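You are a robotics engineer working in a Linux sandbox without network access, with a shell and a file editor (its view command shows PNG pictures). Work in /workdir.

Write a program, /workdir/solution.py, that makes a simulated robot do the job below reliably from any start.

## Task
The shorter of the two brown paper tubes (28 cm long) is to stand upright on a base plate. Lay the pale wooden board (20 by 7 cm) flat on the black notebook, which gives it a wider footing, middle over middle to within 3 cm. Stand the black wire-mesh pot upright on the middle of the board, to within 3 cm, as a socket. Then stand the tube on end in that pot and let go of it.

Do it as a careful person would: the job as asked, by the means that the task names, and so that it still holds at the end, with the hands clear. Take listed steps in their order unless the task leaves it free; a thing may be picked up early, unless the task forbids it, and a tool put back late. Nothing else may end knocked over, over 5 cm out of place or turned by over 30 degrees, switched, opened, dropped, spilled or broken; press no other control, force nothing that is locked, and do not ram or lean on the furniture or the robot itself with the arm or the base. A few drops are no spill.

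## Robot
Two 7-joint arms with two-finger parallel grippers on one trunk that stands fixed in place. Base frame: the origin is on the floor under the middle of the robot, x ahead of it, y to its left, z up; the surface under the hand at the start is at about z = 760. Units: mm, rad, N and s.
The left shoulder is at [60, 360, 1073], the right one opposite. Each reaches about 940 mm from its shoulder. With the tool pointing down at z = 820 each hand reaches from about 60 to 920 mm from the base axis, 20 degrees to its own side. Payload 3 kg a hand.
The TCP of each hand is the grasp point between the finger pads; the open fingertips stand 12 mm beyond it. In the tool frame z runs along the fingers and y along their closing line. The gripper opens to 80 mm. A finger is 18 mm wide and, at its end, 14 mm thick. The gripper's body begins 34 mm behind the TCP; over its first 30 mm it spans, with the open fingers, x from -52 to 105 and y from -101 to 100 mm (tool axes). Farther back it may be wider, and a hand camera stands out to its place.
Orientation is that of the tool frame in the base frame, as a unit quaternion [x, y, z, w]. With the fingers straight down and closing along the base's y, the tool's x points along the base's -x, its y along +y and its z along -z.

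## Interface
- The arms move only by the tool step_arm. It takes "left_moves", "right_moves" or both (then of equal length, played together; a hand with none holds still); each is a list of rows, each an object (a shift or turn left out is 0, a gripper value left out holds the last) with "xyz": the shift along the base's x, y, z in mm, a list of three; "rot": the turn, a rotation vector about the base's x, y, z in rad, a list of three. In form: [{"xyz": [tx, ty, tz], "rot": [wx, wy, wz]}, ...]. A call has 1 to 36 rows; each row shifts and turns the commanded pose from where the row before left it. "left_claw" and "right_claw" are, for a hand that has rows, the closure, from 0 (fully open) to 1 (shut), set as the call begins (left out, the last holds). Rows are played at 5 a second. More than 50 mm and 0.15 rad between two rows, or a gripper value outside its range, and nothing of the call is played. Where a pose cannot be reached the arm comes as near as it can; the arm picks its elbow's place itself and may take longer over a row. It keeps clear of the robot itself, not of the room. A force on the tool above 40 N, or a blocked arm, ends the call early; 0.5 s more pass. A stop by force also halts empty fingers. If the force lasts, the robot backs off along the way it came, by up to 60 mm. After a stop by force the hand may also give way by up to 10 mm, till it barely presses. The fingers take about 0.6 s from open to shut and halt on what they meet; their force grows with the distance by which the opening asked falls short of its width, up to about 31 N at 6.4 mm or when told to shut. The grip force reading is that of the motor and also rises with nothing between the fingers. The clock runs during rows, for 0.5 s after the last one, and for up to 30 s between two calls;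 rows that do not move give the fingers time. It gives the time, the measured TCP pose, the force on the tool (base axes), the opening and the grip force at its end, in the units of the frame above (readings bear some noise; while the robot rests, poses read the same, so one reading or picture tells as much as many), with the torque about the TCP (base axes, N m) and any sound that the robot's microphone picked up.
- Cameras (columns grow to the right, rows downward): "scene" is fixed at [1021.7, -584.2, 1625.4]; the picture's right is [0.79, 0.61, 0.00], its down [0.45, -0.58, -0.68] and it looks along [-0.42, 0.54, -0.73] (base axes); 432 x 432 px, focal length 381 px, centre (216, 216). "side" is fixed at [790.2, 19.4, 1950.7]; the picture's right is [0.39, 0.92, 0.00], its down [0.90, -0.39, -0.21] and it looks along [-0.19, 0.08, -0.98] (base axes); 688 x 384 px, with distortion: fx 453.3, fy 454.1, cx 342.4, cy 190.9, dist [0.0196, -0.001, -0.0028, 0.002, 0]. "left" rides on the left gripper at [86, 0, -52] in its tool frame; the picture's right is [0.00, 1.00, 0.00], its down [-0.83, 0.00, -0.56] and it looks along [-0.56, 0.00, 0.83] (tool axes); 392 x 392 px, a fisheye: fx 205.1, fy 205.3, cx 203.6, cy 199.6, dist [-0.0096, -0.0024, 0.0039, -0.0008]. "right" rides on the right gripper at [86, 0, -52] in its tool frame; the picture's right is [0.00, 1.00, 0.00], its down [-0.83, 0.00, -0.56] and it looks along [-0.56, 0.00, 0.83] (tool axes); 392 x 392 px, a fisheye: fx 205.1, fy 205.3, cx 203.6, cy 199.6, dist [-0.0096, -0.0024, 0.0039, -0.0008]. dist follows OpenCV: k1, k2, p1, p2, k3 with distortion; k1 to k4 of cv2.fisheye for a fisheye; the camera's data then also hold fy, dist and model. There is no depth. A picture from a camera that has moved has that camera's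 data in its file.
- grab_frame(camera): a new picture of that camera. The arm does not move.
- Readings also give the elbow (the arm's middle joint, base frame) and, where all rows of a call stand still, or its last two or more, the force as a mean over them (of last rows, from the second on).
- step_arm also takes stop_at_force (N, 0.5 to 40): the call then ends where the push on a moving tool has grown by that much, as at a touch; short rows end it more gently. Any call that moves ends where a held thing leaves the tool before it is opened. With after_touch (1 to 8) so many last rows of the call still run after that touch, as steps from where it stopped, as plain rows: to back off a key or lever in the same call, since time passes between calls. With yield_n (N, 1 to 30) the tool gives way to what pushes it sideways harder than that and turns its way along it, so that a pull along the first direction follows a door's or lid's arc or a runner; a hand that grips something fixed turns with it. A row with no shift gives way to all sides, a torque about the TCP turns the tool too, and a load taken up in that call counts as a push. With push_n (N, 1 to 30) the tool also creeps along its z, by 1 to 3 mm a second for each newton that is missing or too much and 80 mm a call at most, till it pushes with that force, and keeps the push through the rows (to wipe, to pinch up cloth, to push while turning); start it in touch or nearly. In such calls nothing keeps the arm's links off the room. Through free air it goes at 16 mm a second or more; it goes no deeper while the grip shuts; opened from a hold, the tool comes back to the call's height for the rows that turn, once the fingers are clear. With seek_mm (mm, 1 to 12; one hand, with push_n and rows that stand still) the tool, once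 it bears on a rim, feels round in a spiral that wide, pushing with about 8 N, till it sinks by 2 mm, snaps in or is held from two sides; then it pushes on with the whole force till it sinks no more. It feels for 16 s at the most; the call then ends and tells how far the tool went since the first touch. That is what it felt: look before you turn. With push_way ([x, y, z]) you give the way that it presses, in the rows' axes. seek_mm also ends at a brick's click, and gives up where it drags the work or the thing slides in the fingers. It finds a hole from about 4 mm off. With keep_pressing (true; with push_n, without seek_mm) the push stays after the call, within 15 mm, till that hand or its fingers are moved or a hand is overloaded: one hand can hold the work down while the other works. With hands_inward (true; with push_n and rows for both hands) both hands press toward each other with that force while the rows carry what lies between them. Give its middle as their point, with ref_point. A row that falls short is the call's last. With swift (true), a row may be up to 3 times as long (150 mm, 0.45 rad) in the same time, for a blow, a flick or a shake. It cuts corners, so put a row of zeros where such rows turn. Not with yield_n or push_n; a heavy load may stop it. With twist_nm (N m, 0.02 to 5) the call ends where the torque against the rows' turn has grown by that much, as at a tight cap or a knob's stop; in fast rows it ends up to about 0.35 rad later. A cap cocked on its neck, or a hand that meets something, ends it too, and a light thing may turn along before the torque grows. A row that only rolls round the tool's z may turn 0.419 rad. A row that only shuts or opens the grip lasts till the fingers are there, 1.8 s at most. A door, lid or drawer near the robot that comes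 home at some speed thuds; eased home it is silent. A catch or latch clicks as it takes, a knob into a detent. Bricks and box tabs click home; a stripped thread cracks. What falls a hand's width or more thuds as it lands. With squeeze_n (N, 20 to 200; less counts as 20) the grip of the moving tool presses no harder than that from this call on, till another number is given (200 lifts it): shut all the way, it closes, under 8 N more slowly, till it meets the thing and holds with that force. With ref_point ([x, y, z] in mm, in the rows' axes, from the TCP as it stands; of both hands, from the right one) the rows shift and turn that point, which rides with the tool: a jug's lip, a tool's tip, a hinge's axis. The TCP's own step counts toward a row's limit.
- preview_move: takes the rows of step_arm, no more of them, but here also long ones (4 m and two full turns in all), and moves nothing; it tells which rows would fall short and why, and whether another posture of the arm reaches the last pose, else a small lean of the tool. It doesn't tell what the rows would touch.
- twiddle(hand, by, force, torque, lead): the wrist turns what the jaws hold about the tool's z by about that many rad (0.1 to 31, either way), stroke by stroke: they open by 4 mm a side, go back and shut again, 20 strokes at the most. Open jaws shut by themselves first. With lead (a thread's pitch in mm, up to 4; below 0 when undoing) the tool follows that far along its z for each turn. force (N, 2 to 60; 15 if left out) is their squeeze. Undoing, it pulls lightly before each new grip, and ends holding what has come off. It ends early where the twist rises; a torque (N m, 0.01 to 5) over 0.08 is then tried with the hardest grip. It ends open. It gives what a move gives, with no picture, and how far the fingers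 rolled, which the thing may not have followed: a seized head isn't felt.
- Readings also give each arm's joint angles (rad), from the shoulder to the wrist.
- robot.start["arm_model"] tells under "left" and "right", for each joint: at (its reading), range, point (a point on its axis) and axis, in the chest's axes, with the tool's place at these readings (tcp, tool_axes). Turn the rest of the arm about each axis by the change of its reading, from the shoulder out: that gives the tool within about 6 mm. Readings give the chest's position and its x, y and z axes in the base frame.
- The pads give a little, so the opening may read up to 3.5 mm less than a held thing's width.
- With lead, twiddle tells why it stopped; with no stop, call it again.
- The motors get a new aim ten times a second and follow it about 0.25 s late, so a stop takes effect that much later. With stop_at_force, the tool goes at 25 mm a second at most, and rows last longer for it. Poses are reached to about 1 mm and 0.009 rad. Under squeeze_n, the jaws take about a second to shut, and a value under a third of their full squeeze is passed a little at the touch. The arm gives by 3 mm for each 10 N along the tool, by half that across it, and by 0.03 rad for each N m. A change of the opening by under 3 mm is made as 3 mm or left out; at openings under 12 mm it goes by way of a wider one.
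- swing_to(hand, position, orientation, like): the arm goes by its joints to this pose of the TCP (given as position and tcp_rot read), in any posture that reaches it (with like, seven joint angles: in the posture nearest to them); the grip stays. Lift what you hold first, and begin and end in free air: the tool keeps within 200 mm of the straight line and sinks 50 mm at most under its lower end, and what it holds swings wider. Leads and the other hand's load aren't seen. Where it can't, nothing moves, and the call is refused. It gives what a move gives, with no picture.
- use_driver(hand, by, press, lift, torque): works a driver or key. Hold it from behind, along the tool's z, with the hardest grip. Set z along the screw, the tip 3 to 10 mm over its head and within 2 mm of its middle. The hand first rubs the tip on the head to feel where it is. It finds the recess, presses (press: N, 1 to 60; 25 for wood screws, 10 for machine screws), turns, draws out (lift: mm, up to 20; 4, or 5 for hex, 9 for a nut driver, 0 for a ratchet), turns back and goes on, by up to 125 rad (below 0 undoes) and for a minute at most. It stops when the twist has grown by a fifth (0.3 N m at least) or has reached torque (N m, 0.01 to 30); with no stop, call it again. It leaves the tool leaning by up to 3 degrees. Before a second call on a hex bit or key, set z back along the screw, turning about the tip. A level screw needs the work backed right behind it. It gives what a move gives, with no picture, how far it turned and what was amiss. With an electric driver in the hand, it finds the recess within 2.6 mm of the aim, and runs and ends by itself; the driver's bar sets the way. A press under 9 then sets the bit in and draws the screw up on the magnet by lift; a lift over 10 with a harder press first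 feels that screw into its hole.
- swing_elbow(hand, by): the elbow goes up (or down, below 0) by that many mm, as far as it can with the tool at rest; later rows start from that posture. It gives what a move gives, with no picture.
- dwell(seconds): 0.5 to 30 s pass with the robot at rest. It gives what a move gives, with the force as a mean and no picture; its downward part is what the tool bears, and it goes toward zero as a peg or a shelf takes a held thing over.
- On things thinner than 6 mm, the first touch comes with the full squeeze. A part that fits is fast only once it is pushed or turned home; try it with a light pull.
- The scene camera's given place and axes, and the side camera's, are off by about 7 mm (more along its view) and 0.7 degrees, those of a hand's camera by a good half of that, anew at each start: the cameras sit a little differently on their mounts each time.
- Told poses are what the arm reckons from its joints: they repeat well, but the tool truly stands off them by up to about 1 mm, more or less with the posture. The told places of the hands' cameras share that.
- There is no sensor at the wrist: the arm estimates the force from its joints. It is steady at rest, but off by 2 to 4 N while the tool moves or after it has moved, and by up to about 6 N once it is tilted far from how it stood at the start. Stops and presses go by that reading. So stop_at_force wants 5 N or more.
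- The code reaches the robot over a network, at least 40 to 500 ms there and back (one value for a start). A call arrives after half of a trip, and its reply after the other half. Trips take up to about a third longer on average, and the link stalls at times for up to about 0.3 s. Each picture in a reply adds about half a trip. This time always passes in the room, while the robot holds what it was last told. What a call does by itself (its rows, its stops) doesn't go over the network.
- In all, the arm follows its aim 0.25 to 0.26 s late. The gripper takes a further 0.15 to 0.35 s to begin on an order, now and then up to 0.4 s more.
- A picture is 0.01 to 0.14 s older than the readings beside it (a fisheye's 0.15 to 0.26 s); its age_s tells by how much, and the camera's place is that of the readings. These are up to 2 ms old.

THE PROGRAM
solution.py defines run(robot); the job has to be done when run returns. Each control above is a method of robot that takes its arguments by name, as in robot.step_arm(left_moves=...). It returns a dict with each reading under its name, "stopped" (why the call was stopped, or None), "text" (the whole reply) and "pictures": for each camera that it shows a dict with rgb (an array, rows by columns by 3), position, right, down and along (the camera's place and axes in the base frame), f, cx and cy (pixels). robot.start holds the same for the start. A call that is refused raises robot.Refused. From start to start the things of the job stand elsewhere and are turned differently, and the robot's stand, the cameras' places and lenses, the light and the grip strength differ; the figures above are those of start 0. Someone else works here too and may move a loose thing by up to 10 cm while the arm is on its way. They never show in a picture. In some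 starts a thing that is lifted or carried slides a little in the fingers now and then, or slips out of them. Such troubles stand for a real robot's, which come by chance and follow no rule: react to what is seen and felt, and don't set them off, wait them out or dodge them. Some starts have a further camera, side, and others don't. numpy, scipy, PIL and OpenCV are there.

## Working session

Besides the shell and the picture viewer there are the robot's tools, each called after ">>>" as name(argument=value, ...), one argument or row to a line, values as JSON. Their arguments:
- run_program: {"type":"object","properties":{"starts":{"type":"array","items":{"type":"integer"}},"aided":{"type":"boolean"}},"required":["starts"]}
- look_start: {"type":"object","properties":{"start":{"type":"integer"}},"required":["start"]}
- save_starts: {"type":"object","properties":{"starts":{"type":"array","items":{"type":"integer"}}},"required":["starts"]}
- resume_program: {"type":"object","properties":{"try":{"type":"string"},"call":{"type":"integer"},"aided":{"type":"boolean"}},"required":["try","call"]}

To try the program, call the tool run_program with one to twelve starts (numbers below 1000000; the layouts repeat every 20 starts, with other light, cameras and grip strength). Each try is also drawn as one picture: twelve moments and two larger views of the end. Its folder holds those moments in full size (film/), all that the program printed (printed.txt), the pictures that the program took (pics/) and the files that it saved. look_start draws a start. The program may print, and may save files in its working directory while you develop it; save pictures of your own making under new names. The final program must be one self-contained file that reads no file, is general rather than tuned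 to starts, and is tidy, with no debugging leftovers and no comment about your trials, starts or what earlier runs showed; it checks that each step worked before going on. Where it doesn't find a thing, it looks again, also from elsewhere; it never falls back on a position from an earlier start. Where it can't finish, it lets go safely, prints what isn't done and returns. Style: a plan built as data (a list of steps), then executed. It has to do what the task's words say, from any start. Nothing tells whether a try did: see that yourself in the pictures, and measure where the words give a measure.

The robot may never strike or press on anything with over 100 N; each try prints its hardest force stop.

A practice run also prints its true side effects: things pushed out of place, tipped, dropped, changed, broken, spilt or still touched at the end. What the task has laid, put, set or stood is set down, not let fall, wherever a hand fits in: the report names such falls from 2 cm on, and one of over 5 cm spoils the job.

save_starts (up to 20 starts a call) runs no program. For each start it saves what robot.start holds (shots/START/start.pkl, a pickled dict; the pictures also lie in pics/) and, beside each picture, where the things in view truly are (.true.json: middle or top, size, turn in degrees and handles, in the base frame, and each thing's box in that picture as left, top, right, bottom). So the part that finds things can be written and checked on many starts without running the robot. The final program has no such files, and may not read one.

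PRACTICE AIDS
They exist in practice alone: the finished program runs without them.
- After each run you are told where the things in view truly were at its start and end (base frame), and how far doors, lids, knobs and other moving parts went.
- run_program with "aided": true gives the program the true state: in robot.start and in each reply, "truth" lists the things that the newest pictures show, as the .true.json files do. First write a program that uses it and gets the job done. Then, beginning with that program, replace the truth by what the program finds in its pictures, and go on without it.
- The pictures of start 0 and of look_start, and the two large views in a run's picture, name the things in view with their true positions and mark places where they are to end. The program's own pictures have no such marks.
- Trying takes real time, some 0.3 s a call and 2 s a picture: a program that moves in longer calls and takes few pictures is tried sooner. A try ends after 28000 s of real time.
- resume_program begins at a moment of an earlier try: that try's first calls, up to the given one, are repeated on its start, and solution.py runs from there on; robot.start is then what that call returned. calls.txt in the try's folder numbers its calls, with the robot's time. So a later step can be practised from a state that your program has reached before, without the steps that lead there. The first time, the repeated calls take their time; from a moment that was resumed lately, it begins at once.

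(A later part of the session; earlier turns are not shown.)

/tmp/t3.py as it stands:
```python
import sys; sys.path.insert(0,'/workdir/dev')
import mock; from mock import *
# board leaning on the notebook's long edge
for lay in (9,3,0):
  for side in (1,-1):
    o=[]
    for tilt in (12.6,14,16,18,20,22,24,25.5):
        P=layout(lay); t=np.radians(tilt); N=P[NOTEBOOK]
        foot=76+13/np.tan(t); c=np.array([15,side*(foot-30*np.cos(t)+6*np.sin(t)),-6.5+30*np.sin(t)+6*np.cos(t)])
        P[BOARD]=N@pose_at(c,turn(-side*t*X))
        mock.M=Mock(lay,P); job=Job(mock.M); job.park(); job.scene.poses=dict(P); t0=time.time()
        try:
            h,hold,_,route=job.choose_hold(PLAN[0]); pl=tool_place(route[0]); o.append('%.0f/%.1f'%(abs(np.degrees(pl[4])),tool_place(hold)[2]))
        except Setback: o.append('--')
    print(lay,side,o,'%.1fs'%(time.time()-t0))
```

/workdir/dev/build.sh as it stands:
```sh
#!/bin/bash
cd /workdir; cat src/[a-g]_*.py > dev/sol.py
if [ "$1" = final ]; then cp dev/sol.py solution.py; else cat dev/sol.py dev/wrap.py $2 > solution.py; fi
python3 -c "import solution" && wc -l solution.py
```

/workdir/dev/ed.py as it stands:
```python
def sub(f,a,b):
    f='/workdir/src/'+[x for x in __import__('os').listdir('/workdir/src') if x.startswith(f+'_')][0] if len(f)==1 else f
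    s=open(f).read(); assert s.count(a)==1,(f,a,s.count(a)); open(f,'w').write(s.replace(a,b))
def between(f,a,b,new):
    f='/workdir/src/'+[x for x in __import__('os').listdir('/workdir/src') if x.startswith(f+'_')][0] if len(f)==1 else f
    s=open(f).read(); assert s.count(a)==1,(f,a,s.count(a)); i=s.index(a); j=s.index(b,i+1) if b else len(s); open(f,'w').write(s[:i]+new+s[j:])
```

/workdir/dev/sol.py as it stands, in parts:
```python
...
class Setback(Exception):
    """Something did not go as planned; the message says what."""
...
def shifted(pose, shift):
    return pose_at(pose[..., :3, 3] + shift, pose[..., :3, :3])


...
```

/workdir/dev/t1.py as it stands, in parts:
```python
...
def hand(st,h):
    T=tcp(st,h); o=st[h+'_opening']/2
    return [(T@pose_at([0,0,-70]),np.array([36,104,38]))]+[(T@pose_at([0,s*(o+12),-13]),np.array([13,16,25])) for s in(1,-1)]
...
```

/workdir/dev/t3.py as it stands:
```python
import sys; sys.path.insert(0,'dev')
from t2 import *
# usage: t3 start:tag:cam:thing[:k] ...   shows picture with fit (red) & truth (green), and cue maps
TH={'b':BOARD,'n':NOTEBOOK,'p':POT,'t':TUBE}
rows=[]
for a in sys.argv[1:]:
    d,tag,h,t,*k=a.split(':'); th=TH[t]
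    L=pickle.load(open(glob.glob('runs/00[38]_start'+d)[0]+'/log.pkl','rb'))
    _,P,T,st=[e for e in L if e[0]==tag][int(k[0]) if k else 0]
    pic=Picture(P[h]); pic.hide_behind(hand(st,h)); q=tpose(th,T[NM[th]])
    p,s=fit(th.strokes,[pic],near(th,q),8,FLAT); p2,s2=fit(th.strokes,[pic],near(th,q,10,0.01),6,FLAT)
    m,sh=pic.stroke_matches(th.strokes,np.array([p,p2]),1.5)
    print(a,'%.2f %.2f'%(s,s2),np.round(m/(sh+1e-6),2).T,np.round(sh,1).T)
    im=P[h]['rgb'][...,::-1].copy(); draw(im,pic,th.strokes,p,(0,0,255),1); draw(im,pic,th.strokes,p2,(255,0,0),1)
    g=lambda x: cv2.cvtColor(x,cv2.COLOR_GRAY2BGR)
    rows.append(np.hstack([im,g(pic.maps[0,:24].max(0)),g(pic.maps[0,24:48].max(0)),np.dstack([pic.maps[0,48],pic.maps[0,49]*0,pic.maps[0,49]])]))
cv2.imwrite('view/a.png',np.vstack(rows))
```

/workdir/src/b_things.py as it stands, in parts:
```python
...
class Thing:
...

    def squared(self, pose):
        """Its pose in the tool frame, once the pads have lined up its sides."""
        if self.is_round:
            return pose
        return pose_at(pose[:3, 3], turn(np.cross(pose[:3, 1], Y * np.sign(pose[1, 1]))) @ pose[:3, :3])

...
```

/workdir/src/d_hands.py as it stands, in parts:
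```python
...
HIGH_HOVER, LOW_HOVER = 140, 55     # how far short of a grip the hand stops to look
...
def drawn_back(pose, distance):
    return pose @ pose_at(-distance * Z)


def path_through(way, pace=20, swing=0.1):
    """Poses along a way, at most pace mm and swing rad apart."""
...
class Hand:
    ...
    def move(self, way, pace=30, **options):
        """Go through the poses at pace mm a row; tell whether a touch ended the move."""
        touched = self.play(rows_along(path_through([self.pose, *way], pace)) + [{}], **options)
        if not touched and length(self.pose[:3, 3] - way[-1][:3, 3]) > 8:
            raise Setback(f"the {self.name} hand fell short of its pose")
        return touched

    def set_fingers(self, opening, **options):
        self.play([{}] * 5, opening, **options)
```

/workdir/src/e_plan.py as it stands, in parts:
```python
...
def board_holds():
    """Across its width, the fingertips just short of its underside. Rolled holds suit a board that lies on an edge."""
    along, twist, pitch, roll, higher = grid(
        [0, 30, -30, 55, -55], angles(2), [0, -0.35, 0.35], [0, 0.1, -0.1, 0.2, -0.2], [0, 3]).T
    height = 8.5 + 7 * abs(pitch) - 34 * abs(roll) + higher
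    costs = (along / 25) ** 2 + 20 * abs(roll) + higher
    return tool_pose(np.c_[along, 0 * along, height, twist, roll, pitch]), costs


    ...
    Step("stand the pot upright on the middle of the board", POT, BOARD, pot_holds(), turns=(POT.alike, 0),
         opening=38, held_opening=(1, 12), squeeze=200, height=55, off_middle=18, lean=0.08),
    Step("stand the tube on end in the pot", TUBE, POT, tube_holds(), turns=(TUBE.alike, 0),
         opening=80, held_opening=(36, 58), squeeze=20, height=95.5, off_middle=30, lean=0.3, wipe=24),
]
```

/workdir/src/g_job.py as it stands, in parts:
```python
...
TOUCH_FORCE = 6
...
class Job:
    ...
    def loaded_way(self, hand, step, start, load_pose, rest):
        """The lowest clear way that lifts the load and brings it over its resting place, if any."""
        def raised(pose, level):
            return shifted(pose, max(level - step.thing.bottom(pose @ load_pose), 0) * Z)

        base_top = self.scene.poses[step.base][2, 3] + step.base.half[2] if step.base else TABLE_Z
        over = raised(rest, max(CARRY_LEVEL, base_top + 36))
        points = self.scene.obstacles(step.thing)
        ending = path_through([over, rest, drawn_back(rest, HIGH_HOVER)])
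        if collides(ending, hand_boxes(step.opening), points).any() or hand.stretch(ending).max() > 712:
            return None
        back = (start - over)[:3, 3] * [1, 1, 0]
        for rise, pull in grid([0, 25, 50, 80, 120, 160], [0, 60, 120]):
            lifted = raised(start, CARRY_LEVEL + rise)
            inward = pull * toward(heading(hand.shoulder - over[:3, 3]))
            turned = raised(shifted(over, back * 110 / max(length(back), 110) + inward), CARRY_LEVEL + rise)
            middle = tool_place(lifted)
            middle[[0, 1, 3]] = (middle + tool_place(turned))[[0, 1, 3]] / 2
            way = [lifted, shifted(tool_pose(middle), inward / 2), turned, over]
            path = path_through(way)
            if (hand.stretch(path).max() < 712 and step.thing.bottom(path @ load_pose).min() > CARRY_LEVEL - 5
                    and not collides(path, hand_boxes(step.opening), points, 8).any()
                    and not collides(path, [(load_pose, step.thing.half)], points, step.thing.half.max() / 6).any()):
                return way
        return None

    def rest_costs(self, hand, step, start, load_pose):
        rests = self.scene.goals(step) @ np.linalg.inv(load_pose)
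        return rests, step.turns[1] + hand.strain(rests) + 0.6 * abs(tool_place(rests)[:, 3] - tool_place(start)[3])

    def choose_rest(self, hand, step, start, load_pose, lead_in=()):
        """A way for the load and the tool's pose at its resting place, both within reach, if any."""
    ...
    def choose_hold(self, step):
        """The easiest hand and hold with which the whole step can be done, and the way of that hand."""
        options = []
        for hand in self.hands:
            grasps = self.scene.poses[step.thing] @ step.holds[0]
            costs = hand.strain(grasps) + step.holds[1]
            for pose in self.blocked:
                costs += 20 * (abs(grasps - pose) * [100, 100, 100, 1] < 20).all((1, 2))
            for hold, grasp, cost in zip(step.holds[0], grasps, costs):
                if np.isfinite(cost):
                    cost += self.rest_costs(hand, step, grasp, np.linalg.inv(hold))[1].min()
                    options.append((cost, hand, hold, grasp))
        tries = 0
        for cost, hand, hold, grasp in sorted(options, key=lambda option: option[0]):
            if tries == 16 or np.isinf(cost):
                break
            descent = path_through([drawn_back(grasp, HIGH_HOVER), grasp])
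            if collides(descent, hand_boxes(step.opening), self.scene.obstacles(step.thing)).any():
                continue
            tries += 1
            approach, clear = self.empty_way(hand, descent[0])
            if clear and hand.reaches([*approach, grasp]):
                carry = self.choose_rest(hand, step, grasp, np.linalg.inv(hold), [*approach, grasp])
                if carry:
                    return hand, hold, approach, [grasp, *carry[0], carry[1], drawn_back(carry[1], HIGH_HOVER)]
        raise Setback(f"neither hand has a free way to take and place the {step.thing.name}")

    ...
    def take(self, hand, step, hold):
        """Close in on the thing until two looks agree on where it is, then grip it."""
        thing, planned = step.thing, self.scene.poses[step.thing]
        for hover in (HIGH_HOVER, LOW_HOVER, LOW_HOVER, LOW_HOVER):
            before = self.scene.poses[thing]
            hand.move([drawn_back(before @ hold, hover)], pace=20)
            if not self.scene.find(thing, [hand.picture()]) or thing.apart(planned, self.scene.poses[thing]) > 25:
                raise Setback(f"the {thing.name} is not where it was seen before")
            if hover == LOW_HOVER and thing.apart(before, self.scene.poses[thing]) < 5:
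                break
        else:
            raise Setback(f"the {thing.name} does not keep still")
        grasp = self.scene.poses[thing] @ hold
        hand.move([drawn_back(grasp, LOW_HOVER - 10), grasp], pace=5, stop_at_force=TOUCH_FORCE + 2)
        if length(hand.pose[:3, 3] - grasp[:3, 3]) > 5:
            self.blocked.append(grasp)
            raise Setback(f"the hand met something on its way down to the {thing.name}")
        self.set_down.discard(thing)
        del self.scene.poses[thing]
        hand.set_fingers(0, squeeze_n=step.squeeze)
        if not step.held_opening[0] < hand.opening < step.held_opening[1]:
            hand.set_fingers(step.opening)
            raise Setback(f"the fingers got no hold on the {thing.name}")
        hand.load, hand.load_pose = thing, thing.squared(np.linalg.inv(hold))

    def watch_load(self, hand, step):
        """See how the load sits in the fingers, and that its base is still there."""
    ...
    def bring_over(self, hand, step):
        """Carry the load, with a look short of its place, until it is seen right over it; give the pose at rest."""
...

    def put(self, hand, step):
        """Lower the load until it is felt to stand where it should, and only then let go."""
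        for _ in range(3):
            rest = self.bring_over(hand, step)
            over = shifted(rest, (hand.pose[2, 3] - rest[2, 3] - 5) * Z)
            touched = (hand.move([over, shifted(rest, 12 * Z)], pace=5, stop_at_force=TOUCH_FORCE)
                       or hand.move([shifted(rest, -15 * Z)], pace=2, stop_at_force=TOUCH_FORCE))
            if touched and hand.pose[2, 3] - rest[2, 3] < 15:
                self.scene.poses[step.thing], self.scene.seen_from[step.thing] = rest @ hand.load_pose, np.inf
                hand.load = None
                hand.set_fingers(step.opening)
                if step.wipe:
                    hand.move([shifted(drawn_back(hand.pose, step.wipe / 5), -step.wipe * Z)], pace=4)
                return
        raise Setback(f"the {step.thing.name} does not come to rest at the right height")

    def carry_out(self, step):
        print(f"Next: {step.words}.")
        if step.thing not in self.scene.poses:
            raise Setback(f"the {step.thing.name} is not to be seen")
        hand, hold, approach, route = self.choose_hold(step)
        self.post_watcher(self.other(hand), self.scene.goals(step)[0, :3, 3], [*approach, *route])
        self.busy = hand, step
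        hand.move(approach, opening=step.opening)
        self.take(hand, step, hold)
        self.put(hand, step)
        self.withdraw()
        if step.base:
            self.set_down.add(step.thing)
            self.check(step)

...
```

```bash
cd /workdir && python3 - <<'E'
import sys; sys.path.insert(0,'dev')
from ed import *
sub('b','''    def squared(self, pose):
        """Its pose in the tool frame, once the pads have lined up its sides."""
        if self.is_round:
''','''    def seat(self, hold):
        """Its pose in the tool frame, once the pads have closed in that hold and lined up its sides."""
        pose = np.linalg.inv(hold)
        if self.is_round:
''')
sub('g',"thing.squared(np.linalg.inv(hold))","thing.seat(hold)")
sub('g',"self.rest_costs(hand, step, grasp, np.linalg.inv(hold))","self.rest_costs(hand, step, grasp, step.thing.seat(hold))")
sub('g',"self.choose_rest(hand, step, grasp, np.linalg.inv(hold), ","self.choose_rest(hand, step, grasp, step.thing.seat(hold), ")
sub('g',"ending = path_through([over, rest, drawn_back(rest, HIGH_HOVER)])","ending = path_through([over, shifted(rest, 7 * Z), drawn_back(rest, HIGH_HOVER)])")
sub('g',"descent = path_through([drawn_back(grasp, HIGH_HOVER), grasp])","descent = path_through([drawn_back(grasp, HIGH_HOVER), drawn_back(grasp, 1.5)])")
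E
dev/build.sh dev dev/x_drop.py; export OMP_NUM_THREADS=1 OPENBLAS_NUM_THREADS=1; python3 /tmp/t3.py
```

```text
1104 solution.py
9 1 ['13/13.9', '14/13.9', '11/10.5', '13/10.5', '9/7.1', '11/4.7', '--', '--'] 0.4s
9 -1 ['13/13.9', '14/13.9', '11/10.5', '13/10.5', '9/7.1', '11/4.7', '--', '--'] 1.0s
3 1 ['--', '--', '--', '--', '--', '--', '--', '--'] 0.0s
3 -1 ['13/13.9', '14/13.9', '11/10.5', '13/10.5', '9/7.1', '11/4.7', '--', '--'] 1.0s
0 1 ['13/11.5', '14/13.9', '16/11.5', '12/8.1', '14/8.1', '11/4.7', '--', '--'] 0.5s
0 -1 ['13/11.5', '14/11.5', '16/11.5', '12/8.1', '14/8.1', '11/4.7', '--', '--'] 0.4s
```

```bash
cd /workdir && sed -i 's/\[0, 0.1, -0.1, 0.2, -0.2\], \[0, 3\]/np.arange(-3, 4) \/ 10, [0, 3]/' src/e_plan.py && dev/build.sh dev; export OMP_NUM_THREADS=1 OPENBLAS_NUM_THREADS=1; python3 /tmp/t3.py; sed -n 22,30p runs/021_start49/calls.txt | cut -c1-150
```

```text
1076 solution.py
9 1 ['13/13.9', '14/13.9', '11/10.5', '13/10.5', '9/7.1', '11/4.7', '7/3.8', '9/3.8'] 0.2s
9 -1 ['13/13.9', '14/13.9', '11/10.5', '13/10.5', '9/7.1', '5/3.8', '7/3.8', '9/3.8'] 0.4s
3 1 ['--', '--', '--', '--', '--', '--', '--', '--'] 0.0s
3 -1 ['13/13.9', '14/13.9', '11/10.5', '13/10.5', '9/7.1', '5/3.8', '7/3.8', '9/3.8'] 0.4s
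0 1 ['13/11.5', '14/13.9', '16/11.5', '12/8.1', '14/8.1', '11/4.7', '7/1.3', '8/1.3'] 0.2s
0 -1 ['13/11.5', '14/11.5', '16/11.5', '12/8.1', '14/8.1', '11/4.7', '7/1.3', '8/1.3'] 0.2s
22 44.2 s preview_move
23 45.4 s step_arm
24 47.4 s step_arm
25 50.0 s step_arm
26 53.6 s step_arm
27 57.0 s step_arm
28 57.1 s grab_frame
29 57.4 s grab_frame
30 59.6 s grab_frame
```

>>> resume_program(
  try="runs/021_start49",
  call=27,
  aided=true,
)

```text
start 49: the program ran to its end; ended at 224 s after 101 calls; force stops 0; side effects: none; picture: runs/022_start49/film.png
truly, at the start (base frame, mm): scrap board middle [662.0, -243.0, 766.0], turned 90.0 degrees; notebook middle [723.0, 28.0, 766.0], turned -119.0 degrees; pen pot middle [680.0, 361.0, 809.0], turned -13.0 degrees; short kraft paper roll middle [864.0, 254.0, 788.0], turned -6.0 degrees
truly, at the end (base frame, mm): scrap board middle [722.0, 22.0, 779.0], turned -29.0 degrees; notebook middle [723.0, 26.0, 766.0], turned -119.0 degrees; pen pot middle [721.0, 23.0, 834.0], turned -8.0 degrees; short kraft paper roll middle [720.0, 18.0, 931.0], turned 139.0 degrees; bone folder middle [905.0, -315.0, 763.0], turned 96.0 degrees; glue stick cap middle [985.0, -350.0, 842.0], turned -70.0 degrees; spare slat middle [905.0, 470.0, 762.0], turned 91.0 degrees; glue nozzle cap middle [1025.0, -230.0, 896.0], turned -110.0 degrees; glue stick middle [985.0, -350.0, 804.0], turned -70.0 degrees
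truly, parts that move: stapler arm turns from 0 (shut) to 9 (open) degrees: -0 at the start, -0 to -0 on the way, -0 at the end; spring clamp arm turns from 0 (shut) to 36 (open) degrees: -0 at the start, -0 to -0 on the way, -0 at the end; spring clamp arm turns from 0 (shut) to 36 (open) degrees: -0 at the start, -0 to -0 on the way, -0 at the end; binder clip handle turns from 0 (shut) to 42 (open) degrees: -0 at the start, -0 to -0 on the way, -0 at the end; binder clip handle turns from 0 (shut) to 42 (open) degrees: -0 at the start, -0 to -0 on the way, -0 at the end; binder clip handle turns from 0 (shut) to 42 (open) degrees: -0 at the start, -0 to -0 on the way, -0 at the end
Done.
```

```bash
cd /workdir && head -24 runs/022_start49/res.txt | cut -c1-160; echo; awk '/STEP stand the tube/{c++} c==2' runs/021_start43/res.txt | cut -c1-170 | tail -24; grep -E "find pot \[[0-9]+, " runs/02[012]*/res.txt | grep "834\]" | sed -E 's/.*True \[([0-9.]+).*/\1/' | sort | tr '\n' ' '
```

```text
  58.4 #1   mv l 4 [651, 340, 1080] [180, 14, 0] op79.9/0 F [-1, 1, 0] 
  59.8 #2   mv r 4 [650, -340, 1080] [180, -15, 0] op79.9/0 F [0, -1, -1] 
  59.8 #3 calib left [-2.3, 0.4, -1.9] [0.87]
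  59.8 #4 calib right [0.7, 2.0, -3.5] [0.94]
  59.8 #6 disc notebook [2, 3] 0.59 [0.59, 0.59, 0.6] [724, 29, 766] yaw 151 lean 0.0 err [1.4, 0.8, 0.5]
  59.8 #6 disc board [2, 3] 0.69 [0.58, 0.58, 0.77, 0.61] [708, -65, 774] yaw 150 lean 18.3 err [-2.8, 0.8, -2.3]
  59.8 #6 disc pot [2, 3] 0.75 [0.76, 0.75, 0.76] [680, 361, 809] yaw 0 lean 0.0 err [0.3, 0.4, 0.0]
  59.8 #6 disc tube [2, 3] 0.63 [0.63, 0.63, 0.66] [864, 258, 788] yaw -5 lean 90.0 err [0.4, 3.6, 0.0]
  78.9 #8   mv l 14 [468, 248, 1090] [144, 0, -43] op79.9/0 F [-1, 3, 1] 
  82.4 #10   mv r 14 [468, -249, 1090] [216, 0, -43] op79.9/0 F [0, -2, -1] 
  82.4 #12 disc notebook [4, 5] 0.63 [0.63, 0.63, 0.72] [719, 20, 766] yaw 150 lean 0.0 err [-4.4, -7.9, 0.5]
  82.4 #12 STEP lay the board flat on the middle of the notebook
  89.8 #15   mv l 17 [659, -55, 911] [146, -7, -19] op73.9/0 F [-1, 1, -1] 
  90.8 #16   mv l 2 [660, -56, 912] [146, -7, -19] op73.9/0 F [-1, 3, -2] 
  90.8 #17 find board [6] True [0.88, 0.89] [711, -65, 774] yaw 150 lean 18.3 err [-0.3, 0.5, -2.3]
  93.0 #18   mv l 6 [690, -63, 832] [147, -7, -20] op73.9/0 F [-1, 2, 0] 
  93.0 #19 find board [7] True [0.86, 0.86] [710, -65, 774] yaw 150 lean 18.3 err [-0.6, 0.7, -2.3]
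  96.3 #20   mv l 12 [709, -67, 783] [146, -7, -19] op73.9/0 F [-3, 2, 4] 
  98.3 #21   mv l 5 [710, -67, 783] [147, -8, -19] op60.4/40 F [0, 2, 5]  notebook[723, 26, 766]y-119t0
 100.5 #23   mv l 8 [710, -68, 842] [150, 0, -20] op60.1/39 F [-2, 3, 0]  board[710, -68, 834]y-29t10
 100.5 #24 find notebook [8] False [] [719, 20, 766] yaw 150 lean 0.0 err [-4.4, -5.9, 0.5]
 100.5 #25 load board [8, 9] [0.67, 0.67] prior 0.59 NEW 7.3 [711, -67, 837] yaw 150 lean 3.1 err [0.9, 1.2, 2.8]
 103.8 #27   mv l 9 [717, 19, 843] [150, 0, -17] op60.1/38 F [-1, 2, -2]  board[717, 19, 836]y-29t10
 103.8 #28 find notebook [10] True [0.52, 0.64] [723, 23, 766] yaw 151 lean 0.0 err [0.3, -3.2, 0.5]

 274.3 #156 STEP stand the tube on end in the pot
 284.5 #160   mv r 14 [607, -131, 1045] [215, 0, -46] op80.0/0 F [1, 1, -2] 
 288.3 #161   mv l 15 [724, 164, 933] [244, 0, 0] op79.6/0 F [-2, -1, 2] 
 289.3 #162   mv l 2 [724, 165, 932] [244, 0, 0] op79.6/0 F [-1, -2, 1] 
 289.3 #163 find tube [54] True [0.76, 0.85] [734, 188, 794] yaw 65 lean 87.0 err [1.0, 2.4, 6.3]
 291.6 #164   mv l 5 [726, 171, 854] [245, 0, 3] op79.6/0 F [-1, -2, 3] 
 291.6 #165 find tube [55] True [0.76, 0.82] [735, 191, 794] yaw 64 lean 87.0 err [2.5, 5.2, 6.3]
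 295.4 #166   mv l 12 [726, 172, 799] [244, 0, 3] op79.6/0 F [0, -2, 2] 
 299.6 #167   mv l 5 [726, 172, 799] [244, 0, 3] op45.8/18 F [0, -2, 2] 
 305.7 #169   mv l 26 [695, 126, 1083] [290, 0, 90] op45.4/19 F [1, 1, 1]  roll[699, 115, 974]y66t90
 305.7 #170 find pot [56] True [0.76, 0.79] [781, -10, 834] yaw -2 lean 0.0 err [0.6, -0.6, 0.0]
 305.7 #170 load tube [56] [0.48, 0.72] prior 0.19 NEW 86.5 [699, 115, 976] yaw 110 lean 0.3 err [-0.1, -1.2, 1.7]
 310.4 #172   mv l 14 [776, 2, 1168] [291, 0, 90] op45.4/20 F [0, 0, 1]  roll[780, -10, 1059]y92t90
 310.4 #173 find pot [57] True [0.78, 0.79] [781, -10, 834] yaw -2 lean 0.0 err [0.6, -0.6, 0.0]
 310.4 #173 load tube [57] [0.66, 0.66] prior 0.63 NEW 1.8 [781, -12, 1059] yaw -123 lean 0.2 err [1.0, -2.0, 0.2]
 317.5 #175   mv l 26 [776, 4, 1050] [290, 1, 90] op45.4/19 F [0, 0, 2]  roll[781, -7, 941]y155t90
 320.0 #176   mv l 15 [776, 4, 1040] [290, 0, 90] op45.4/19 F [1, 1, 4] stopped in row 9 (left hand): TOUCH roll[780, -8, 931]y91t90
 322.2 #177   mv l 5 [776, 4, 1040] [290, 0, 90] op80.0/0 F [1, 1, 3]  pot[774, -8, 834]y90t0 roll[767, -7, 931]y72t90
 324.5 #178   mv l 8 [774, 8, 1016] [290, 0, 90] op80.0/0 F [0, 0, 4]  roll[767, -10, 931]y-53t89
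 327.2 #179   mv l 10 [733, 121, 1015] [290, 0, 90] op80.0/0 F [2, 0, 3] 
 327.2 #181 find tube [58, 59] True [0.64, 0.73] [767, -10, 929] yaw -159 lean 0.0 err [1.3, -1.3, -1.5]
 334.9 #182   mv l 29 [650, 339, 1080] [180, 14, 0] op80.0/0 F [1, -3, 1] 
 338.4 #183   mv r 14 [650, -341, 1080] [180, -14, 0] op80.0/0 F [0, 2, -1] 
 338.4 #183 END cpu 50
0.45 0.45 0.46 0.48 0.51 0.52 0.54 0.54 0.54 0.55 0.57 0.57 0.58 0.6 0.61 0.65 0.65 0.65 0.66 0.66 0.66 0.67 0.67 0.68 0.68 0.68 0.69 0.69 0.69 0.7 0.7 0.7 0.7 0.7 0.7 0.7 0.71 0.71 0.72 0.73 0.73 0.74 
```

```bash
cd /workdir && python3 - <<'E'
import sys; sys.path.insert(0,'dev')
from ed import *
between('g',"    def put(self, hand, step):","    def carry_out(",'''    def put(self, hand, step):
        """Lower the load until it is felt to stand where it should, and only then let go."""
        for _ in range(3):
            rest = self.bring_over(hand, step)
            height = hand.pose[2, 3] - rest[2, 3]
            down = [shifted(rest, (height - 5) * Z), shifted(rest, 12 * Z)]
            touched = (hand.move(down, pace=5, stop_at_force=TOUCH_FORCE)
                       or hand.move([shifted(rest, -15 * Z)], pace=2, stop_at_force=TOUCH_FORCE))
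            if touched and hand.pose[2, 3] - rest[2, 3] < 15:
                self.scene.poses[step.thing], self.scene.seen_from[step.thing] = rest @ hand.load_pose, np.inf
                hand.load = None
                hand.set_fingers(step.opening)
                if step.wipe:
                    hand.move([shifted(drawn_back(hand.pose, step.wipe / 5), -step.wipe * Z)], pace=4)
                return
            hand.move([shifted(hand.pose, height * Z)], pace=15)
            self.watch_load(hand, step)
        raise Setback(f"the {step.thing.name} does not come to rest at the right height")

''')
sub('e',"height=55, off_middle=18","height=55, off_middle=21")
sub('e',"height=95.5, off_middle=30","height=95.5, off_middle=25")
E
dev/build.sh dev; export OMP_NUM_THREADS=1 OPENBLAS_NUM_THREADS=1; timeout 400 python3 dev/mock.py 0 200
```

```text
1079 solution.py
0 of 200 with setbacks; mean rows 508.365 cpu 0.921
```

>>> run_program(
  starts=[60,67,68,71,73,74,75,76,77,78],
  aided=true,
)

```text
start 60: the program ran to its end; ended at 188 s after 97 calls; force stops 0; side effects: none; picture: runs/023_start60/film.png
truly, at the start (base frame, mm): scrap board middle [705.0, -344.0, 766.0], turned 90.0 degrees; notebook middle [678.0, -135.0, 766.0], turned -90.0 degrees; pen pot middle [728.0, 498.0, 809.0], turned 172.0 degrees; short kraft paper roll middle [693.0, 234.0, 788.0], turned 172.0 degrees
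truly, at the end (base frame, mm): scrap board middle [677.0, -138.0, 779.0], turned 1.0 degrees; notebook middle [678.0, -135.0, 766.0], turned -90.0 degrees; pen pot middle [674.0, -137.0, 834.0], turned 167.0 degrees; short kraft paper roll middle [673.0, -141.0, 930.0], turned -142.0 degrees; glue stick cap middle [935.0, -350.0, 842.0], turned -70.0 degrees; bone folder middle [855.0, -315.0, 763.0], turned 96.0 degrees; glue nozzle cap middle [975.0, -230.0, 896.0], turned -110.0 degrees; glue stick middle [935.0, -350.0, 804.0], turned -70.0 degrees; spare slat middle [855.0, 470.0, 762.0], turned 91.0 degrees; spring clamp arm middle [917.0, -470.0, 773.0], turned to -0.0 degrees (shut 0.0, open 36.0); white glue bottle middle [975.0, -230.0, 823.0], turned -110.0 degrees; spring clamp middle [914.0, -501.0, 773.0], turned 2.0 degrees; stapler arm middle [885.0, -79.0, 801.0], turned to -0.0 degrees (shut 0.0, open 9.0)
truly, parts that move: spring clamp arm turns from 0 (shut) to 36 (open) degrees: -0 at the start, -0 to -0 on the way, -0 at the end; stapler arm turns from 0 (shut) to 9 (open) degrees: -0 at the start, -0 to -0 on the way, -0 at the end; binder clip handle turns from 0 (shut) to 42 (open) degrees: -0 at the start, -0 to -0 on the way, -0 at the end; spring clamp arm turns from 0 (shut) to 36 (open) degrees: -0 at the start, -0 to -0 on the way, -0 at the end; spring clamp arm turns from 0 (shut) to 36 (open) degrees: -0 at the start, -0 to -0 on the way, -0 at the end; binder clip handle turns from 0 (shut) to 42 (open) degrees: -0 at the start, -0 to -0 on the way, -0 at the end; binder clip handle turns from 0 (shut) to 42 (open) degrees: -0 at the start, -0 to -0 on the way, -0 at the end
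Done.

start 67: the program ran to its end; ended at 246 s after 140 calls; force stops 0; side effects: none; picture: runs/023_start67/film.png
truly, at the start (base frame, mm): scrap board middle [595.0, -234.0, 766.0], turned 90.0 degrees; notebook middle [636.0, 65.0, 766.0], turned 89.0 degrees; pen pot middle [680.0, 507.0, 809.0], turned -57.0 degrees; short kraft paper roll middle [740.0, 190.0, 788.0], turned -180.0 degrees
truly, at the end (base frame, mm): scrap board middle [633.0, 65.0, 779.0], turned -1.0 degrees; notebook middle [636.0, 65.0, 766.0], turned 89.0 degrees; pen pot middle [628.0, 66.0, 834.0], turned -65.0 degrees; short kraft paper roll middle [626.0, 64.0, 930.0], turned -145.0 degrees; glue stick cap middle [885.0, -350.0, 842.0], turned -70.0 degrees; glue nozzle cap middle [925.0, -230.0, 896.0], turned -110.0 degrees; bone folder middle [805.0, -315.0, 763.0], turned 96.0 degrees; glue stick middle [885.0, -350.0, 804.0], turned -70.0 degrees; spare slat middle [805.0, 470.0, 762.0], turned 91.0 degrees; spring clamp arm middle [867.0, -470.0, 773.0], turned to -0.0 degrees (shut 0.0, open 36.0); white glue bottle middle [925.0, -230.0, 823.0], turned -110.0 degrees; spring clamp middle [864.0, -501.0, 773.0], turned 2.0 degrees; stapler arm middle [835.0, -79.0, 801.0], turned to -0.0 degrees (shut 0.0, open 9.0); bamboo skewer middle [924.0, 459.0, 761.0], turned 90.0 degrees; spring clamp arm middle [841.0, -589.0, 773.0], turned to -0.0 degrees (shut 0.0, open 36.0); bamboo skewer middle [939.0, 441.0, 761.0], turned 89.0 degrees
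truly, parts that move: spring clamp arm turns from 0 (shut) to 36 (open) degrees: -0 at the start, -0 to -0 on the way, -0 at the end; stapler arm turns from 0 (shut) to 9 (open) degrees: -0 at the start, -0 to -0 on the way, -0 at the end; spring clamp arm turns from 0 (shut) to 36 (open) degrees: -0 at the start, -0 to -0 on the way, -0 at the end; binder clip handle turns from 0 (shut) to 42 (open) degrees: -0 at the start, -0 to -0 on the way, -0 at the end; binder clip handle turns from 0 (shut) to 42 (open) degrees: -0 at the start, -0 to -0 on the way, -0 at the end; left glasses arm turns from 0 (shut) to 72 (open) degrees: 0 at the start, 0 to 0 on the way, 0 at the end; binder clip handle turns from 0 (shut) to 42 (open) degrees: -0 at the start, -0 to -0 on the way, -0 at the end
Setback: the pot is not where it was seen before.
Done.

start 68: the program ran to its end; ended at 168 s after 97 calls; force stops 0; side effects: none; picture: runs/023_start68/film.png
truly, at the start (base frame, mm): scrap board middle [591.0, -282.0, 766.0], turned 90.0 degrees; notebook middle [723.0, -14.0, 766.0], turned -30.0 degrees; pen pot middle [653.0, 476.0, 809.0], turned 170.0 degrees; short kraft paper roll middle [778.0, 289.0, 788.0], turned 17.0 degrees
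truly, at the end (base frame, mm): scrap board middle [726.0, -16.0, 779.0], turned 60.0 degrees; notebook middle [723.0, -14.0, 766.0], turned -30.0 degrees; pen pot middle [724.0, -18.0, 834.0], turned 175.0 degrees; short kraft paper roll middle [723.0, -20.0, 931.0], turned -16.0 degrees; glue stick cap middle [935.0, -300.0, 842.0], turned -70.0 degrees; bone folder middle [855.0, -265.0, 763.0], turned 96.0 degrees; glue stick middle [935.0, -300.0, 804.0], turned -70.0 degrees; glue nozzle cap middle [975.0, -180.0, 896.0], turned -110.0 degrees; spring clamp arm middle [917.0, -420.0, 773.0], turned to -0.0 degrees (shut 0.0, open 36.0); spare slat middle [855.0, 520.0, 762.0], turned 91.0 degrees; spring clamp middle [914.0, -451.0, 773.0], turned 2.0 degrees; spring clamp arm middle [891.0, -539.0, 773.0], turned to -0.0 degrees (shut 0.0, open 36.0)
truly, parts that move: spring clamp arm turns from 0 (shut) to 36 (open) degrees: -0 at the start, -0 to -0 on the way, -0 at the end; spring clamp arm turns from 0 (shut) to 36 (open) degrees: -0 at the start, -0 to -0 on the way, -0 at the end; stapler arm turns from 0 (shut) to 9 (open) degrees: -0 at the start, -0 to -0 on the way, -0 at the end; binder clip handle turns from 0 (shut) to 42 (open) degrees: -0 at the start, -0 to -0 on the way, -0 at the end; binder clip handle turns from 0 (shut) to 42 (open) degrees: -0 at the start, -0 to -0 on the way, -0 at the end; left glasses arm turns from 0 (shut) to 72 (open) degrees: 0 at the start, 0 to 0 on the way, 0 at the end
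Done.

start 71: the program ran to its end; ended at 203 s after 107 calls; force stops 0; side effects: none; picture: runs/023_start71/film.png
truly, at the start (base frame, mm): scrap board middle [659.0, -455.0, 766.0], turned 90.0 degrees; notebook middle [742.0, -102.0, 766.0], turned 103.0 degrees; pen pot middle [835.0, 429.0, 809.0], turned 140.0 degrees; short kraft paper roll middle [833.0, 166.0, 788.0], turned 3.0 degrees
truly, at the end (base frame, mm): scrap board middle [740.0, -103.0, 779.0], turned -168.0 degrees; notebook middle [742.0, -102.0, 766.0], turned 103.0 degrees; pen pot middle [740.0, -102.0, 834.0], turned 130.0 degrees; short kraft paper roll middle [741.0, -106.0, 931.0], turned -40.0 degrees; bone folder middle [905.0, -365.0, 763.0], turned 96.0 degrees; glue stick cap middle [985.0, -400.0, 842.0], turned -70.0 degrees; spare slat middle [905.0, 420.0, 762.0], turned 91.0 degrees; glue nozzle cap middle [1025.0, -280.0, 896.0], turned -110.0 degrees; glue stick middle [985.0, -400.0, 804.0], turned -70.0 degrees
truly, parts that move: stapler arm turns from 0 (shut) to 9 (open) degrees: -0 at the start, -0 to -0 on the way, -0 at the end; binder clip handle turns from 0 (shut) to 42 (open) degrees: -0 at the start, -0 to -0 on the way, -0 at the end; spring clamp arm turns from 0 (shut) to 36 (open) degrees: -0 at the start, -0 to -0 on the way, -0 at the end; spring clamp arm turns from 0 (shut) to 36 (open) degrees: -0 at the start, -0 to -0 on the way, -0 at the end; binder clip handle turns from 0 (shut) to 42 (open) degrees: -0 at the start, -0 to -0 on the way, -0 at the end; binder clip handle turns from 0 (shut) to 42 (open) degrees: -0 at the start, -0 to -0 on the way, -0 at the end; spring clamp arm turns from 0 (shut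) to 36 (open) degrees: -0 at the start, -0 to -0 on the way, -0 at the end; left glasses arm turns from 0 (shut) to 72 (open) degrees: 0 at the start, 0 to 0 on the way, 0 at the end
Setback: the pot is not where it was seen before.
Done.

start 73: the program ran to its end; ended at 192 s after 97 calls; force stops 0; side effects: none; picture: runs/023_start73/film.png
truly, at the start (base frame, mm): scrap board middle [744.0, -286.0, 766.0], turned 90.0 degrees; notebook middle [731.0, -22.0, 766.0], turned -10.0 degrees; pen pot middle [627.0, 453.0, 809.0], turned -52.0 degrees; short kraft paper roll middle [698.0, 208.0, 788.0], turned -3.0 degrees
truly, at the end (base frame, mm): scrap board middle [734.0, -18.0, 779.0], turned 81.0 degrees; notebook middle [731.0, -22.0, 766.0], turned -10.0 degrees; pen pot middle [734.0, -18.0, 834.0], turned -40.0 degrees; short kraft paper roll middle [732.0, -21.0, 931.0], turned 75.0 degrees; glue stick cap middle [935.0, -350.0, 842.0], turned -70.0 degrees; bone folder middle [855.0, -315.0, 763.0], turned 96.0 degrees; glue nozzle cap middle [975.0, -230.0, 896.0], turned -110.0 degrees; glue stick middle [935.0, -350.0, 804.0], turned -70.0 degrees; spare slat middle [855.0, 470.0, 762.0], turned 91.0 degrees; spring clamp arm middle [917.0, -470.0, 773.0], turned to -0.0 degrees (shut 0.0, open 36.0); white glue bottle middle [975.0, -230.0, 823.0], turned -110.0 degrees; spring clamp middle [914.0, -501.0, 773.0], turned 2.0 degrees; stapler arm middle [885.0, -78.0, 801.0], turned to -0.0 degrees (shut 0.0, open 9.0)
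truly, parts that move: spring clamp arm turns from 0 (shut) to 36 (open) degrees: -0 at the start, -0 to -0 on the way, -0 at the end; stapler arm turns from 0 (shut) to 9 (open) degrees: -0 at the start, -0 to -0 on the way, -0 at the end; spring clamp arm turns from 0 (shut) to 36 (open) degrees: -0 at the start, -0 to -0 on the way, -0 at the end; spring clamp arm turns from 0 (shut) to 36 (open) degrees: -0 at the start, -0 to -0 on the way, -0 at the end; binder clip handle turns from 0 (shut) to 42 (open) degrees: -0 at the start, -0 to -0 on the way, -0 at the end; binder clip handle turns from 0 (shut) to 42 (open) degrees: -0 at the start, -0 to -0 on the way, -0 at the end; left glasses arm turns from 0 (shut) to 72 (open) degrees: 0 at the start, 0 to 0 on the way, 0 at the end
Done.

start 74: the program ran to its end; ended at 223 s after 111 calls; force stops 0; side effects: none; picture: runs/023_start74/film.png
truly, at the start (base frame, mm): scrap board middle [665.0, -320.0, 766.0], turned 90.0 degrees; notebook middle [730.0, -28.0, 766.0], turned 111.0 degrees; pen pot middle [747.0, 473.0, 809.0], turned -59.0 degrees; short kraft paper roll middle [771.0, 167.0, 788.0], turned 172.0 degrees; stapler arm middle [935.0, -78.0, 801.0], turned to -0.0 degrees (shut 0.0, open 9.0); glue nozzle cap middle [1025.0, -230.0, 896.0], turned -110.0 degrees; bone folder middle [905.0, -315.0, 763.0], turned 96.0 degrees; glue stick cap middle [985.0, -350.0, 842.0], turned -70.0 degrees; stapler middle [935.0, -80.0, 776.0], turned 98.0 degrees; white glue bottle middle [1025.0, -230.0, 823.0], turned -110.0 degrees; glue stick middle [985.0, -350.0, 804.0], turned -70.0 degrees
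truly, at the end (base frame, mm): scrap board middle [727.0, -25.0, 779.0], turned 21.0 degrees; notebook middle [730.0, -28.0, 766.0], turned 111.0 degrees; pen pot middle [723.0, -27.0, 834.0], turned -54.0 degrees; short kraft paper roll middle [721.0, -29.0, 930.0], turned -137.0 degrees; bone folder middle [905.0, -315.0, 763.0], turned 96.0 degrees; glue stick cap middle [985.0, -350.0, 842.0], turned -70.0 degrees; spare slat middle [905.0, 470.0, 762.0], turned 91.0 degrees; glue nozzle cap middle [1025.0, -230.0, 896.0], turned -110.0 degrees; glue stick middle [985.0, -350.0, 804.0], turned -70.0 degrees
truly, parts that move: stapler arm turns from 0 (shut) to 9 (open) degrees: -0 at the start, -0 to -0 on the way, -0 at the end; spring clamp arm turns from 0 (shut) to 36 (open) degrees: -0 at the start, -0 to -0 on the way, -0 at the end; spring clamp arm turns from 0 (shut) to 36 (open) degrees: -0 at the start, -0 to -0 on the way, -0 at the end; binder clip handle turns from 0 (shut) to 42 (open) degrees: -0 at the start, -0 to -0 on the way, -0 at the end; binder clip handle turns from 0 (shut) to 42 (open) degrees: -0 at the start, -0 to -0 on the way, -0 at the end; binder clip handle turns from 0 (shut) to 42 (open) degrees: -0 at the start, -0 to -0 on the way, -0 at the end
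Setback: the pot is not where it was seen before.
Done.

start 75: the program ran to its end; ended at 186 s after 100 calls; force stops 0; side effects: none; picture: runs/023_start75/film.png
truly, at the start (base frame, mm): scrap board middle [727.0, -351.0, 766.0], turned 90.0 degrees; notebook middle [666.0, -95.0, 766.0], turned -82.0 degrees; pen pot middle [693.0, 387.0, 809.0], turned -119.0 degrees; short kraft paper roll middle [741.0, 140.0, 788.0], turned -140.0 degrees; glue nozzle cap middle [975.0, -230.0, 896.0], turned -110.0 degrees; stapler arm middle [885.0, -78.0, 801.0], turned to -0.0 degrees (shut 0.0, open 9.0)
truly, at the end (base frame, mm): scrap board middle [665.0, -99.0, 779.0], turned 7.0 degrees; notebook middle [666.0, -95.0, 766.0], turned -82.0 degrees; pen pot middle [664.0, -99.0, 834.0], turned -113.0 degrees; short kraft paper roll middle [664.0, -98.0, 930.0], turned -147.0 degrees; glue stick cap middle [935.0, -350.0, 842.0], turned -70.0 degrees; bone folder middle [855.0, -315.0, 763.0], turned 96.0 degrees; glue nozzle cap middle [975.0, -230.0, 896.0], turned -110.0 degrees; glue stick middle [935.0, -350.0, 804.0], turned -70.0 degrees; spare slat middle [855.0, 470.0, 762.0], turned 91.0 degrees; spring clamp arm middle [917.0, -470.0, 773.0], turned to -0.0 degrees (shut 0.0, open 36.0); white glue bottle middle [975.0, -230.0, 823.0], turned -110.0 degrees; spring clamp middle [914.0, -501.0, 773.0], turned 2.0 degrees; stapler arm middle [885.0, -78.0, 801.0], turned to -0.0 degrees (shut 0.0, open 9.0)
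truly, parts that move: stapler arm turns from 0 (shut) to 9 (open) degrees: -0 at the start, -0 to -0 on the way, -0 at the end; spring clamp arm turns from 0 (shut) to 36 (open) degrees: -0 at the start, -0 to -0 on the way, -0 at the end; spring clamp arm turns from 0 (shut) to 36 (open) degrees: -0 at the start, -0 to -0 on the way, -0 at the end; spring clamp arm turns from 0 (shut) to 36 (open) degrees: -0 at the start, -0 to -0 on the way, -0 at the end; binder clip handle turns from 0 (shut) to 42 (open) degrees: -0 at the start, -0 to -0 on the way, -0 at the end; binder clip handle turns from 0 (shut) to 42 (open) degrees: -0 at the start, -0 to -0 on the way, -0 at the end; left glasses arm turns from 0 (shut) to 72 (open) degrees: 0 at the start, 0 to 0 on the way, 0 at the end; binder clip handle turns from 0 (shut) to 42 (open) degrees: -0 at the start, -0 to -0 on the way, -0 at the end
Done.

start 76: the program ran to its end; ended at 271 s after 133 calls; force stops 0; side effects: none; picture: runs/023_start76/film.png
truly, at the start (base frame, mm): scrap board middle [542.0, -319.0, 766.0], turned 90.0 degrees; notebook middle [623.0, 21.0, 766.0], turned 71.0 degrees; pen pot middle [679.0, 378.0, 809.0], turned -33.0 degrees; short kraft paper roll middle [740.0, 190.0, 788.0], turned -180.0 degrees; spare slat middle [805.0, 470.0, 762.0], turned 91.0 degrees
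truly, at the end (base frame, mm): scrap board middle [624.0, 23.0, 779.0], turned 160.0 degrees; notebook middle [623.0, 21.0, 766.0], turned 71.0 degrees; pen pot middle [621.0, 22.0, 834.0], turned -35.0 degrees; short kraft paper roll middle [618.0, 16.0, 930.0], turned -148.0 degrees; glue stick cap middle [885.0, -350.0, 842.0], turned -70.0 degrees; glue nozzle cap middle [925.0, -230.0, 896.0], turned -110.0 degrees; bone folder middle [805.0, -315.0, 763.0], turned 96.0 degrees; glue stick middle [885.0, -350.0, 804.0], turned -70.0 degrees; spare slat middle [805.0, 470.0, 762.0], turned 91.0 degrees; spring clamp arm middle [867.0, -470.0, 773.0], turned to -0.0 degrees (shut 0.0, open 36.0); white glue bottle middle [925.0, -230.0, 823.0], turned -110.0 degrees; spring clamp middle [864.0, -501.0, 773.0], turned 2.0 degrees; stapler arm middle [835.0, -79.0, 801.0], turned to -0.0 degrees (shut 0.0, open 9.0); bamboo skewer middle [924.0, 459.0, 761.0], turned 90.0 degrees; spring clamp arm middle [841.0, -589.0, 773.0], turned to -0.0 degrees (shut 0.0, open 36.0); bamboo skewer middle [939.0, 441.0, 761.0], turned 89.0 degrees
truly, parts that move: spring clamp arm turns from 0 (shut) to 36 (open) degrees: -0 at the start, -0 to -0 on the way, -0 at the end; stapler arm turns from 0 (shut) to 9 (open) degrees: -0 at the start, -0 to -0 on the way, -0 at the end; spring clamp arm turns from 0 (shut) to 36 (open) degrees: -0 at the start, -0 to -0 on the way, -0 at the end; spring clamp arm turns from 0 (shut) to 36 (open) degrees: -0 at the start, -0 to -0 on the way, -0 at the end; binder clip handle turns from 0 (shut) to 42 (open) degrees: -0 at the start, -0 to -0 on the way, -0 at the end; binder clip handle turns from 0 (shut) to 42 (open) degrees: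 -0 at the start, -0 to -0 on the way, -0 at the end; binder clip handle turns from 0 (shut) to 42 (open) degrees: -0 at the start, -0 to -0 on the way, -0 at the end; left glasses arm turns from 0 (shut) to 72 (open) degrees: 0 at the start, 0 to 0 on the way, 0 at the end
Setback: the board slipped out of the fingers.
Setback: the board slipped out of the fingers.
Done.

start 77: the program ran to its end; ended at 199 s after 113 calls; force stops 0; side effects: none; picture: runs/023_start77/film.png
truly, at the start (base frame, mm): scrap board middle [615.0, -298.0, 766.0], turned 90.0 degrees; notebook middle [608.0, -19.0, 766.0], turned 59.0 degrees; pen pot middle [646.0, 371.0, 809.0], turned 118.0 degrees; short kraft paper roll middle [718.0, 232.0, 788.0], turned -16.0 degrees; glue nozzle cap middle [925.0, -230.0, 896.0], turned -110.0 degrees; stapler arm middle [835.0, -78.0, 801.0], turned to -0.0 degrees (shut 0.0, open 9.0); glue stick cap middle [885.0, -350.0, 842.0], turned -70.0 degrees; stapler middle [835.0, -80.0, 776.0], turned 98.0 degrees
truly, at the end (base frame, mm): scrap board middle [610.0, -17.0, 779.0], turned 149.0 degrees; notebook middle [608.0, -19.0, 766.0], turned 59.0 degrees; pen pot middle [620.0, -16.0, 834.0], turned 110.0 degrees; short kraft paper roll middle [627.0, -13.0, 931.0], turned -103.0 degrees; glue stick cap middle [885.0, -350.0, 842.0], turned -70.0 degrees; glue nozzle cap middle [925.0, -230.0, 896.0], turned -110.0 degrees; bone folder middle [805.0, -315.0, 763.0], turned 96.0 degrees; glue stick middle [885.0, -350.0, 804.0], turned -70.0 degrees; spare slat middle [805.0, 470.0, 762.0], turned 91.0 degrees; spring clamp arm middle [867.0, -470.0, 773.0], turned to -0.0 degrees (shut 0.0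, open 36.0); white glue bottle middle [925.0, -230.0, 823.0], turned -110.0 degrees; spring clamp middle [864.0, -501.0, 773.0], turned 2.0 degrees; stapler arm middle [835.0, -78.0, 801.0], turned to -0.0 degrees (shut 0.0, open 9.0); bamboo skewer middle [924.0, 460.0, 761.0], turned 90.0 degrees; spring clamp arm middle [841.0, -589.0, 773.0], turned to -0.0 degrees (shut 0.0, open 36.0); bamboo skewer middle [939.0, 441.0, 761.0], turned 89.0 degrees
truly, parts that move: stapler arm turns from 0 (shut) to 9 (open) degrees: -0 at the start, -0 to -0 on the way, -0 at the end; spring clamp arm turns from 0 (shut) to 36 (open) degrees: -0 at the start, -0 to -0 on the way, -0 at the end; spring clamp arm turns from 0 (shut) to 36 (open) degrees: -0 at the start, -0 to -0 on the way, -0 at the end; binder clip handle turns from 0 (shut) to 42 (open) degrees: -0 at the start, -0 to -0 on the way, -0 at the end; binder clip handle turns from 0 (shut) to 42 (open) degrees: -0 at the start, -0 to -0 on the way, -0 at the end; binder clip handle turns from 0 (shut) to 42 (open) degrees: -0 at the start, -0 to -0 on the way, -0 at the end
Setback: the pot slipped out of the fingers.
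Done.

start 78: the program ran to its end; ended at 222 s after 119 calls; force stops 0; side effects: none; picture: runs/023_start78/film.png
truly, at the start (base frame, mm): scrap board middle [688.0, -359.0, 766.0], turned 90.0 degrees; notebook middle [751.0, -93.0, 766.0], turned -4.0 degrees; pen pot middle [775.0, 392.0, 809.0], turned -156.0 degrees; short kraft paper roll middle [840.0, 140.0, 788.0], turned -180.0 degrees
truly, at the end (base frame, mm): scrap board middle [754.0, -92.0, 779.0], turned 86.0 degrees; notebook middle [751.0, -93.0, 766.0], turned -4.0 degrees; pen pot middle [753.0, -90.0, 834.0], turned -161.0 degrees; short kraft paper roll middle [750.0, -88.0, 930.0], turned -125.0 degrees; bone folder middle [905.0, -365.0, 763.0], turned 96.0 degrees; glue stick cap middle [985.0, -400.0, 842.0], turned -70.0 degrees; spare slat middle [905.0, 420.0, 762.0], turned 91.0 degrees; glue nozzle cap middle [1025.0, -280.0, 896.0], turned -110.0 degrees; glue stick middle [985.0, -400.0, 804.0], turned -70.0 degrees
truly, parts that move: spring clamp arm turns from 0 (shut) to 36 (open) degrees: -0 at the start, -0 to -0 on the way, -0 at the end; stapler arm turns from 0 (shut) to 9 (open) degrees: -0 at the start, -0 to -0 on the way, -0 at the end; spring clamp arm turns from 0 (shut) to 36 (open) degrees: -0 at the start, -0 to -0 on the way, -0 at the end; binder clip handle turns from 0 (shut) to 42 (open) degrees: -0 at the start, -0 to -0 on the way, -0 at the end; spring clamp arm turns from 0 (shut) to 36 (open) degrees: -0 at the start, -0 to -0 on the way, -0 at the end; binder clip handle turns from 0 (shut) to 42 (open) degrees: -0 at the start, -0 to -0 on the way, -0 at the end; binder clip handle turns from 0 (shut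) to 42 (open) degrees: -0 at the start, -0 to -0 on the way, -0 at the end; left glasses arm turns from 0 (shut) to 72 (open) degrees: 0 at the start, 0 to 0 on the way, 0 at the end
Setback: the board slipped out of the fingers.
Done.
```

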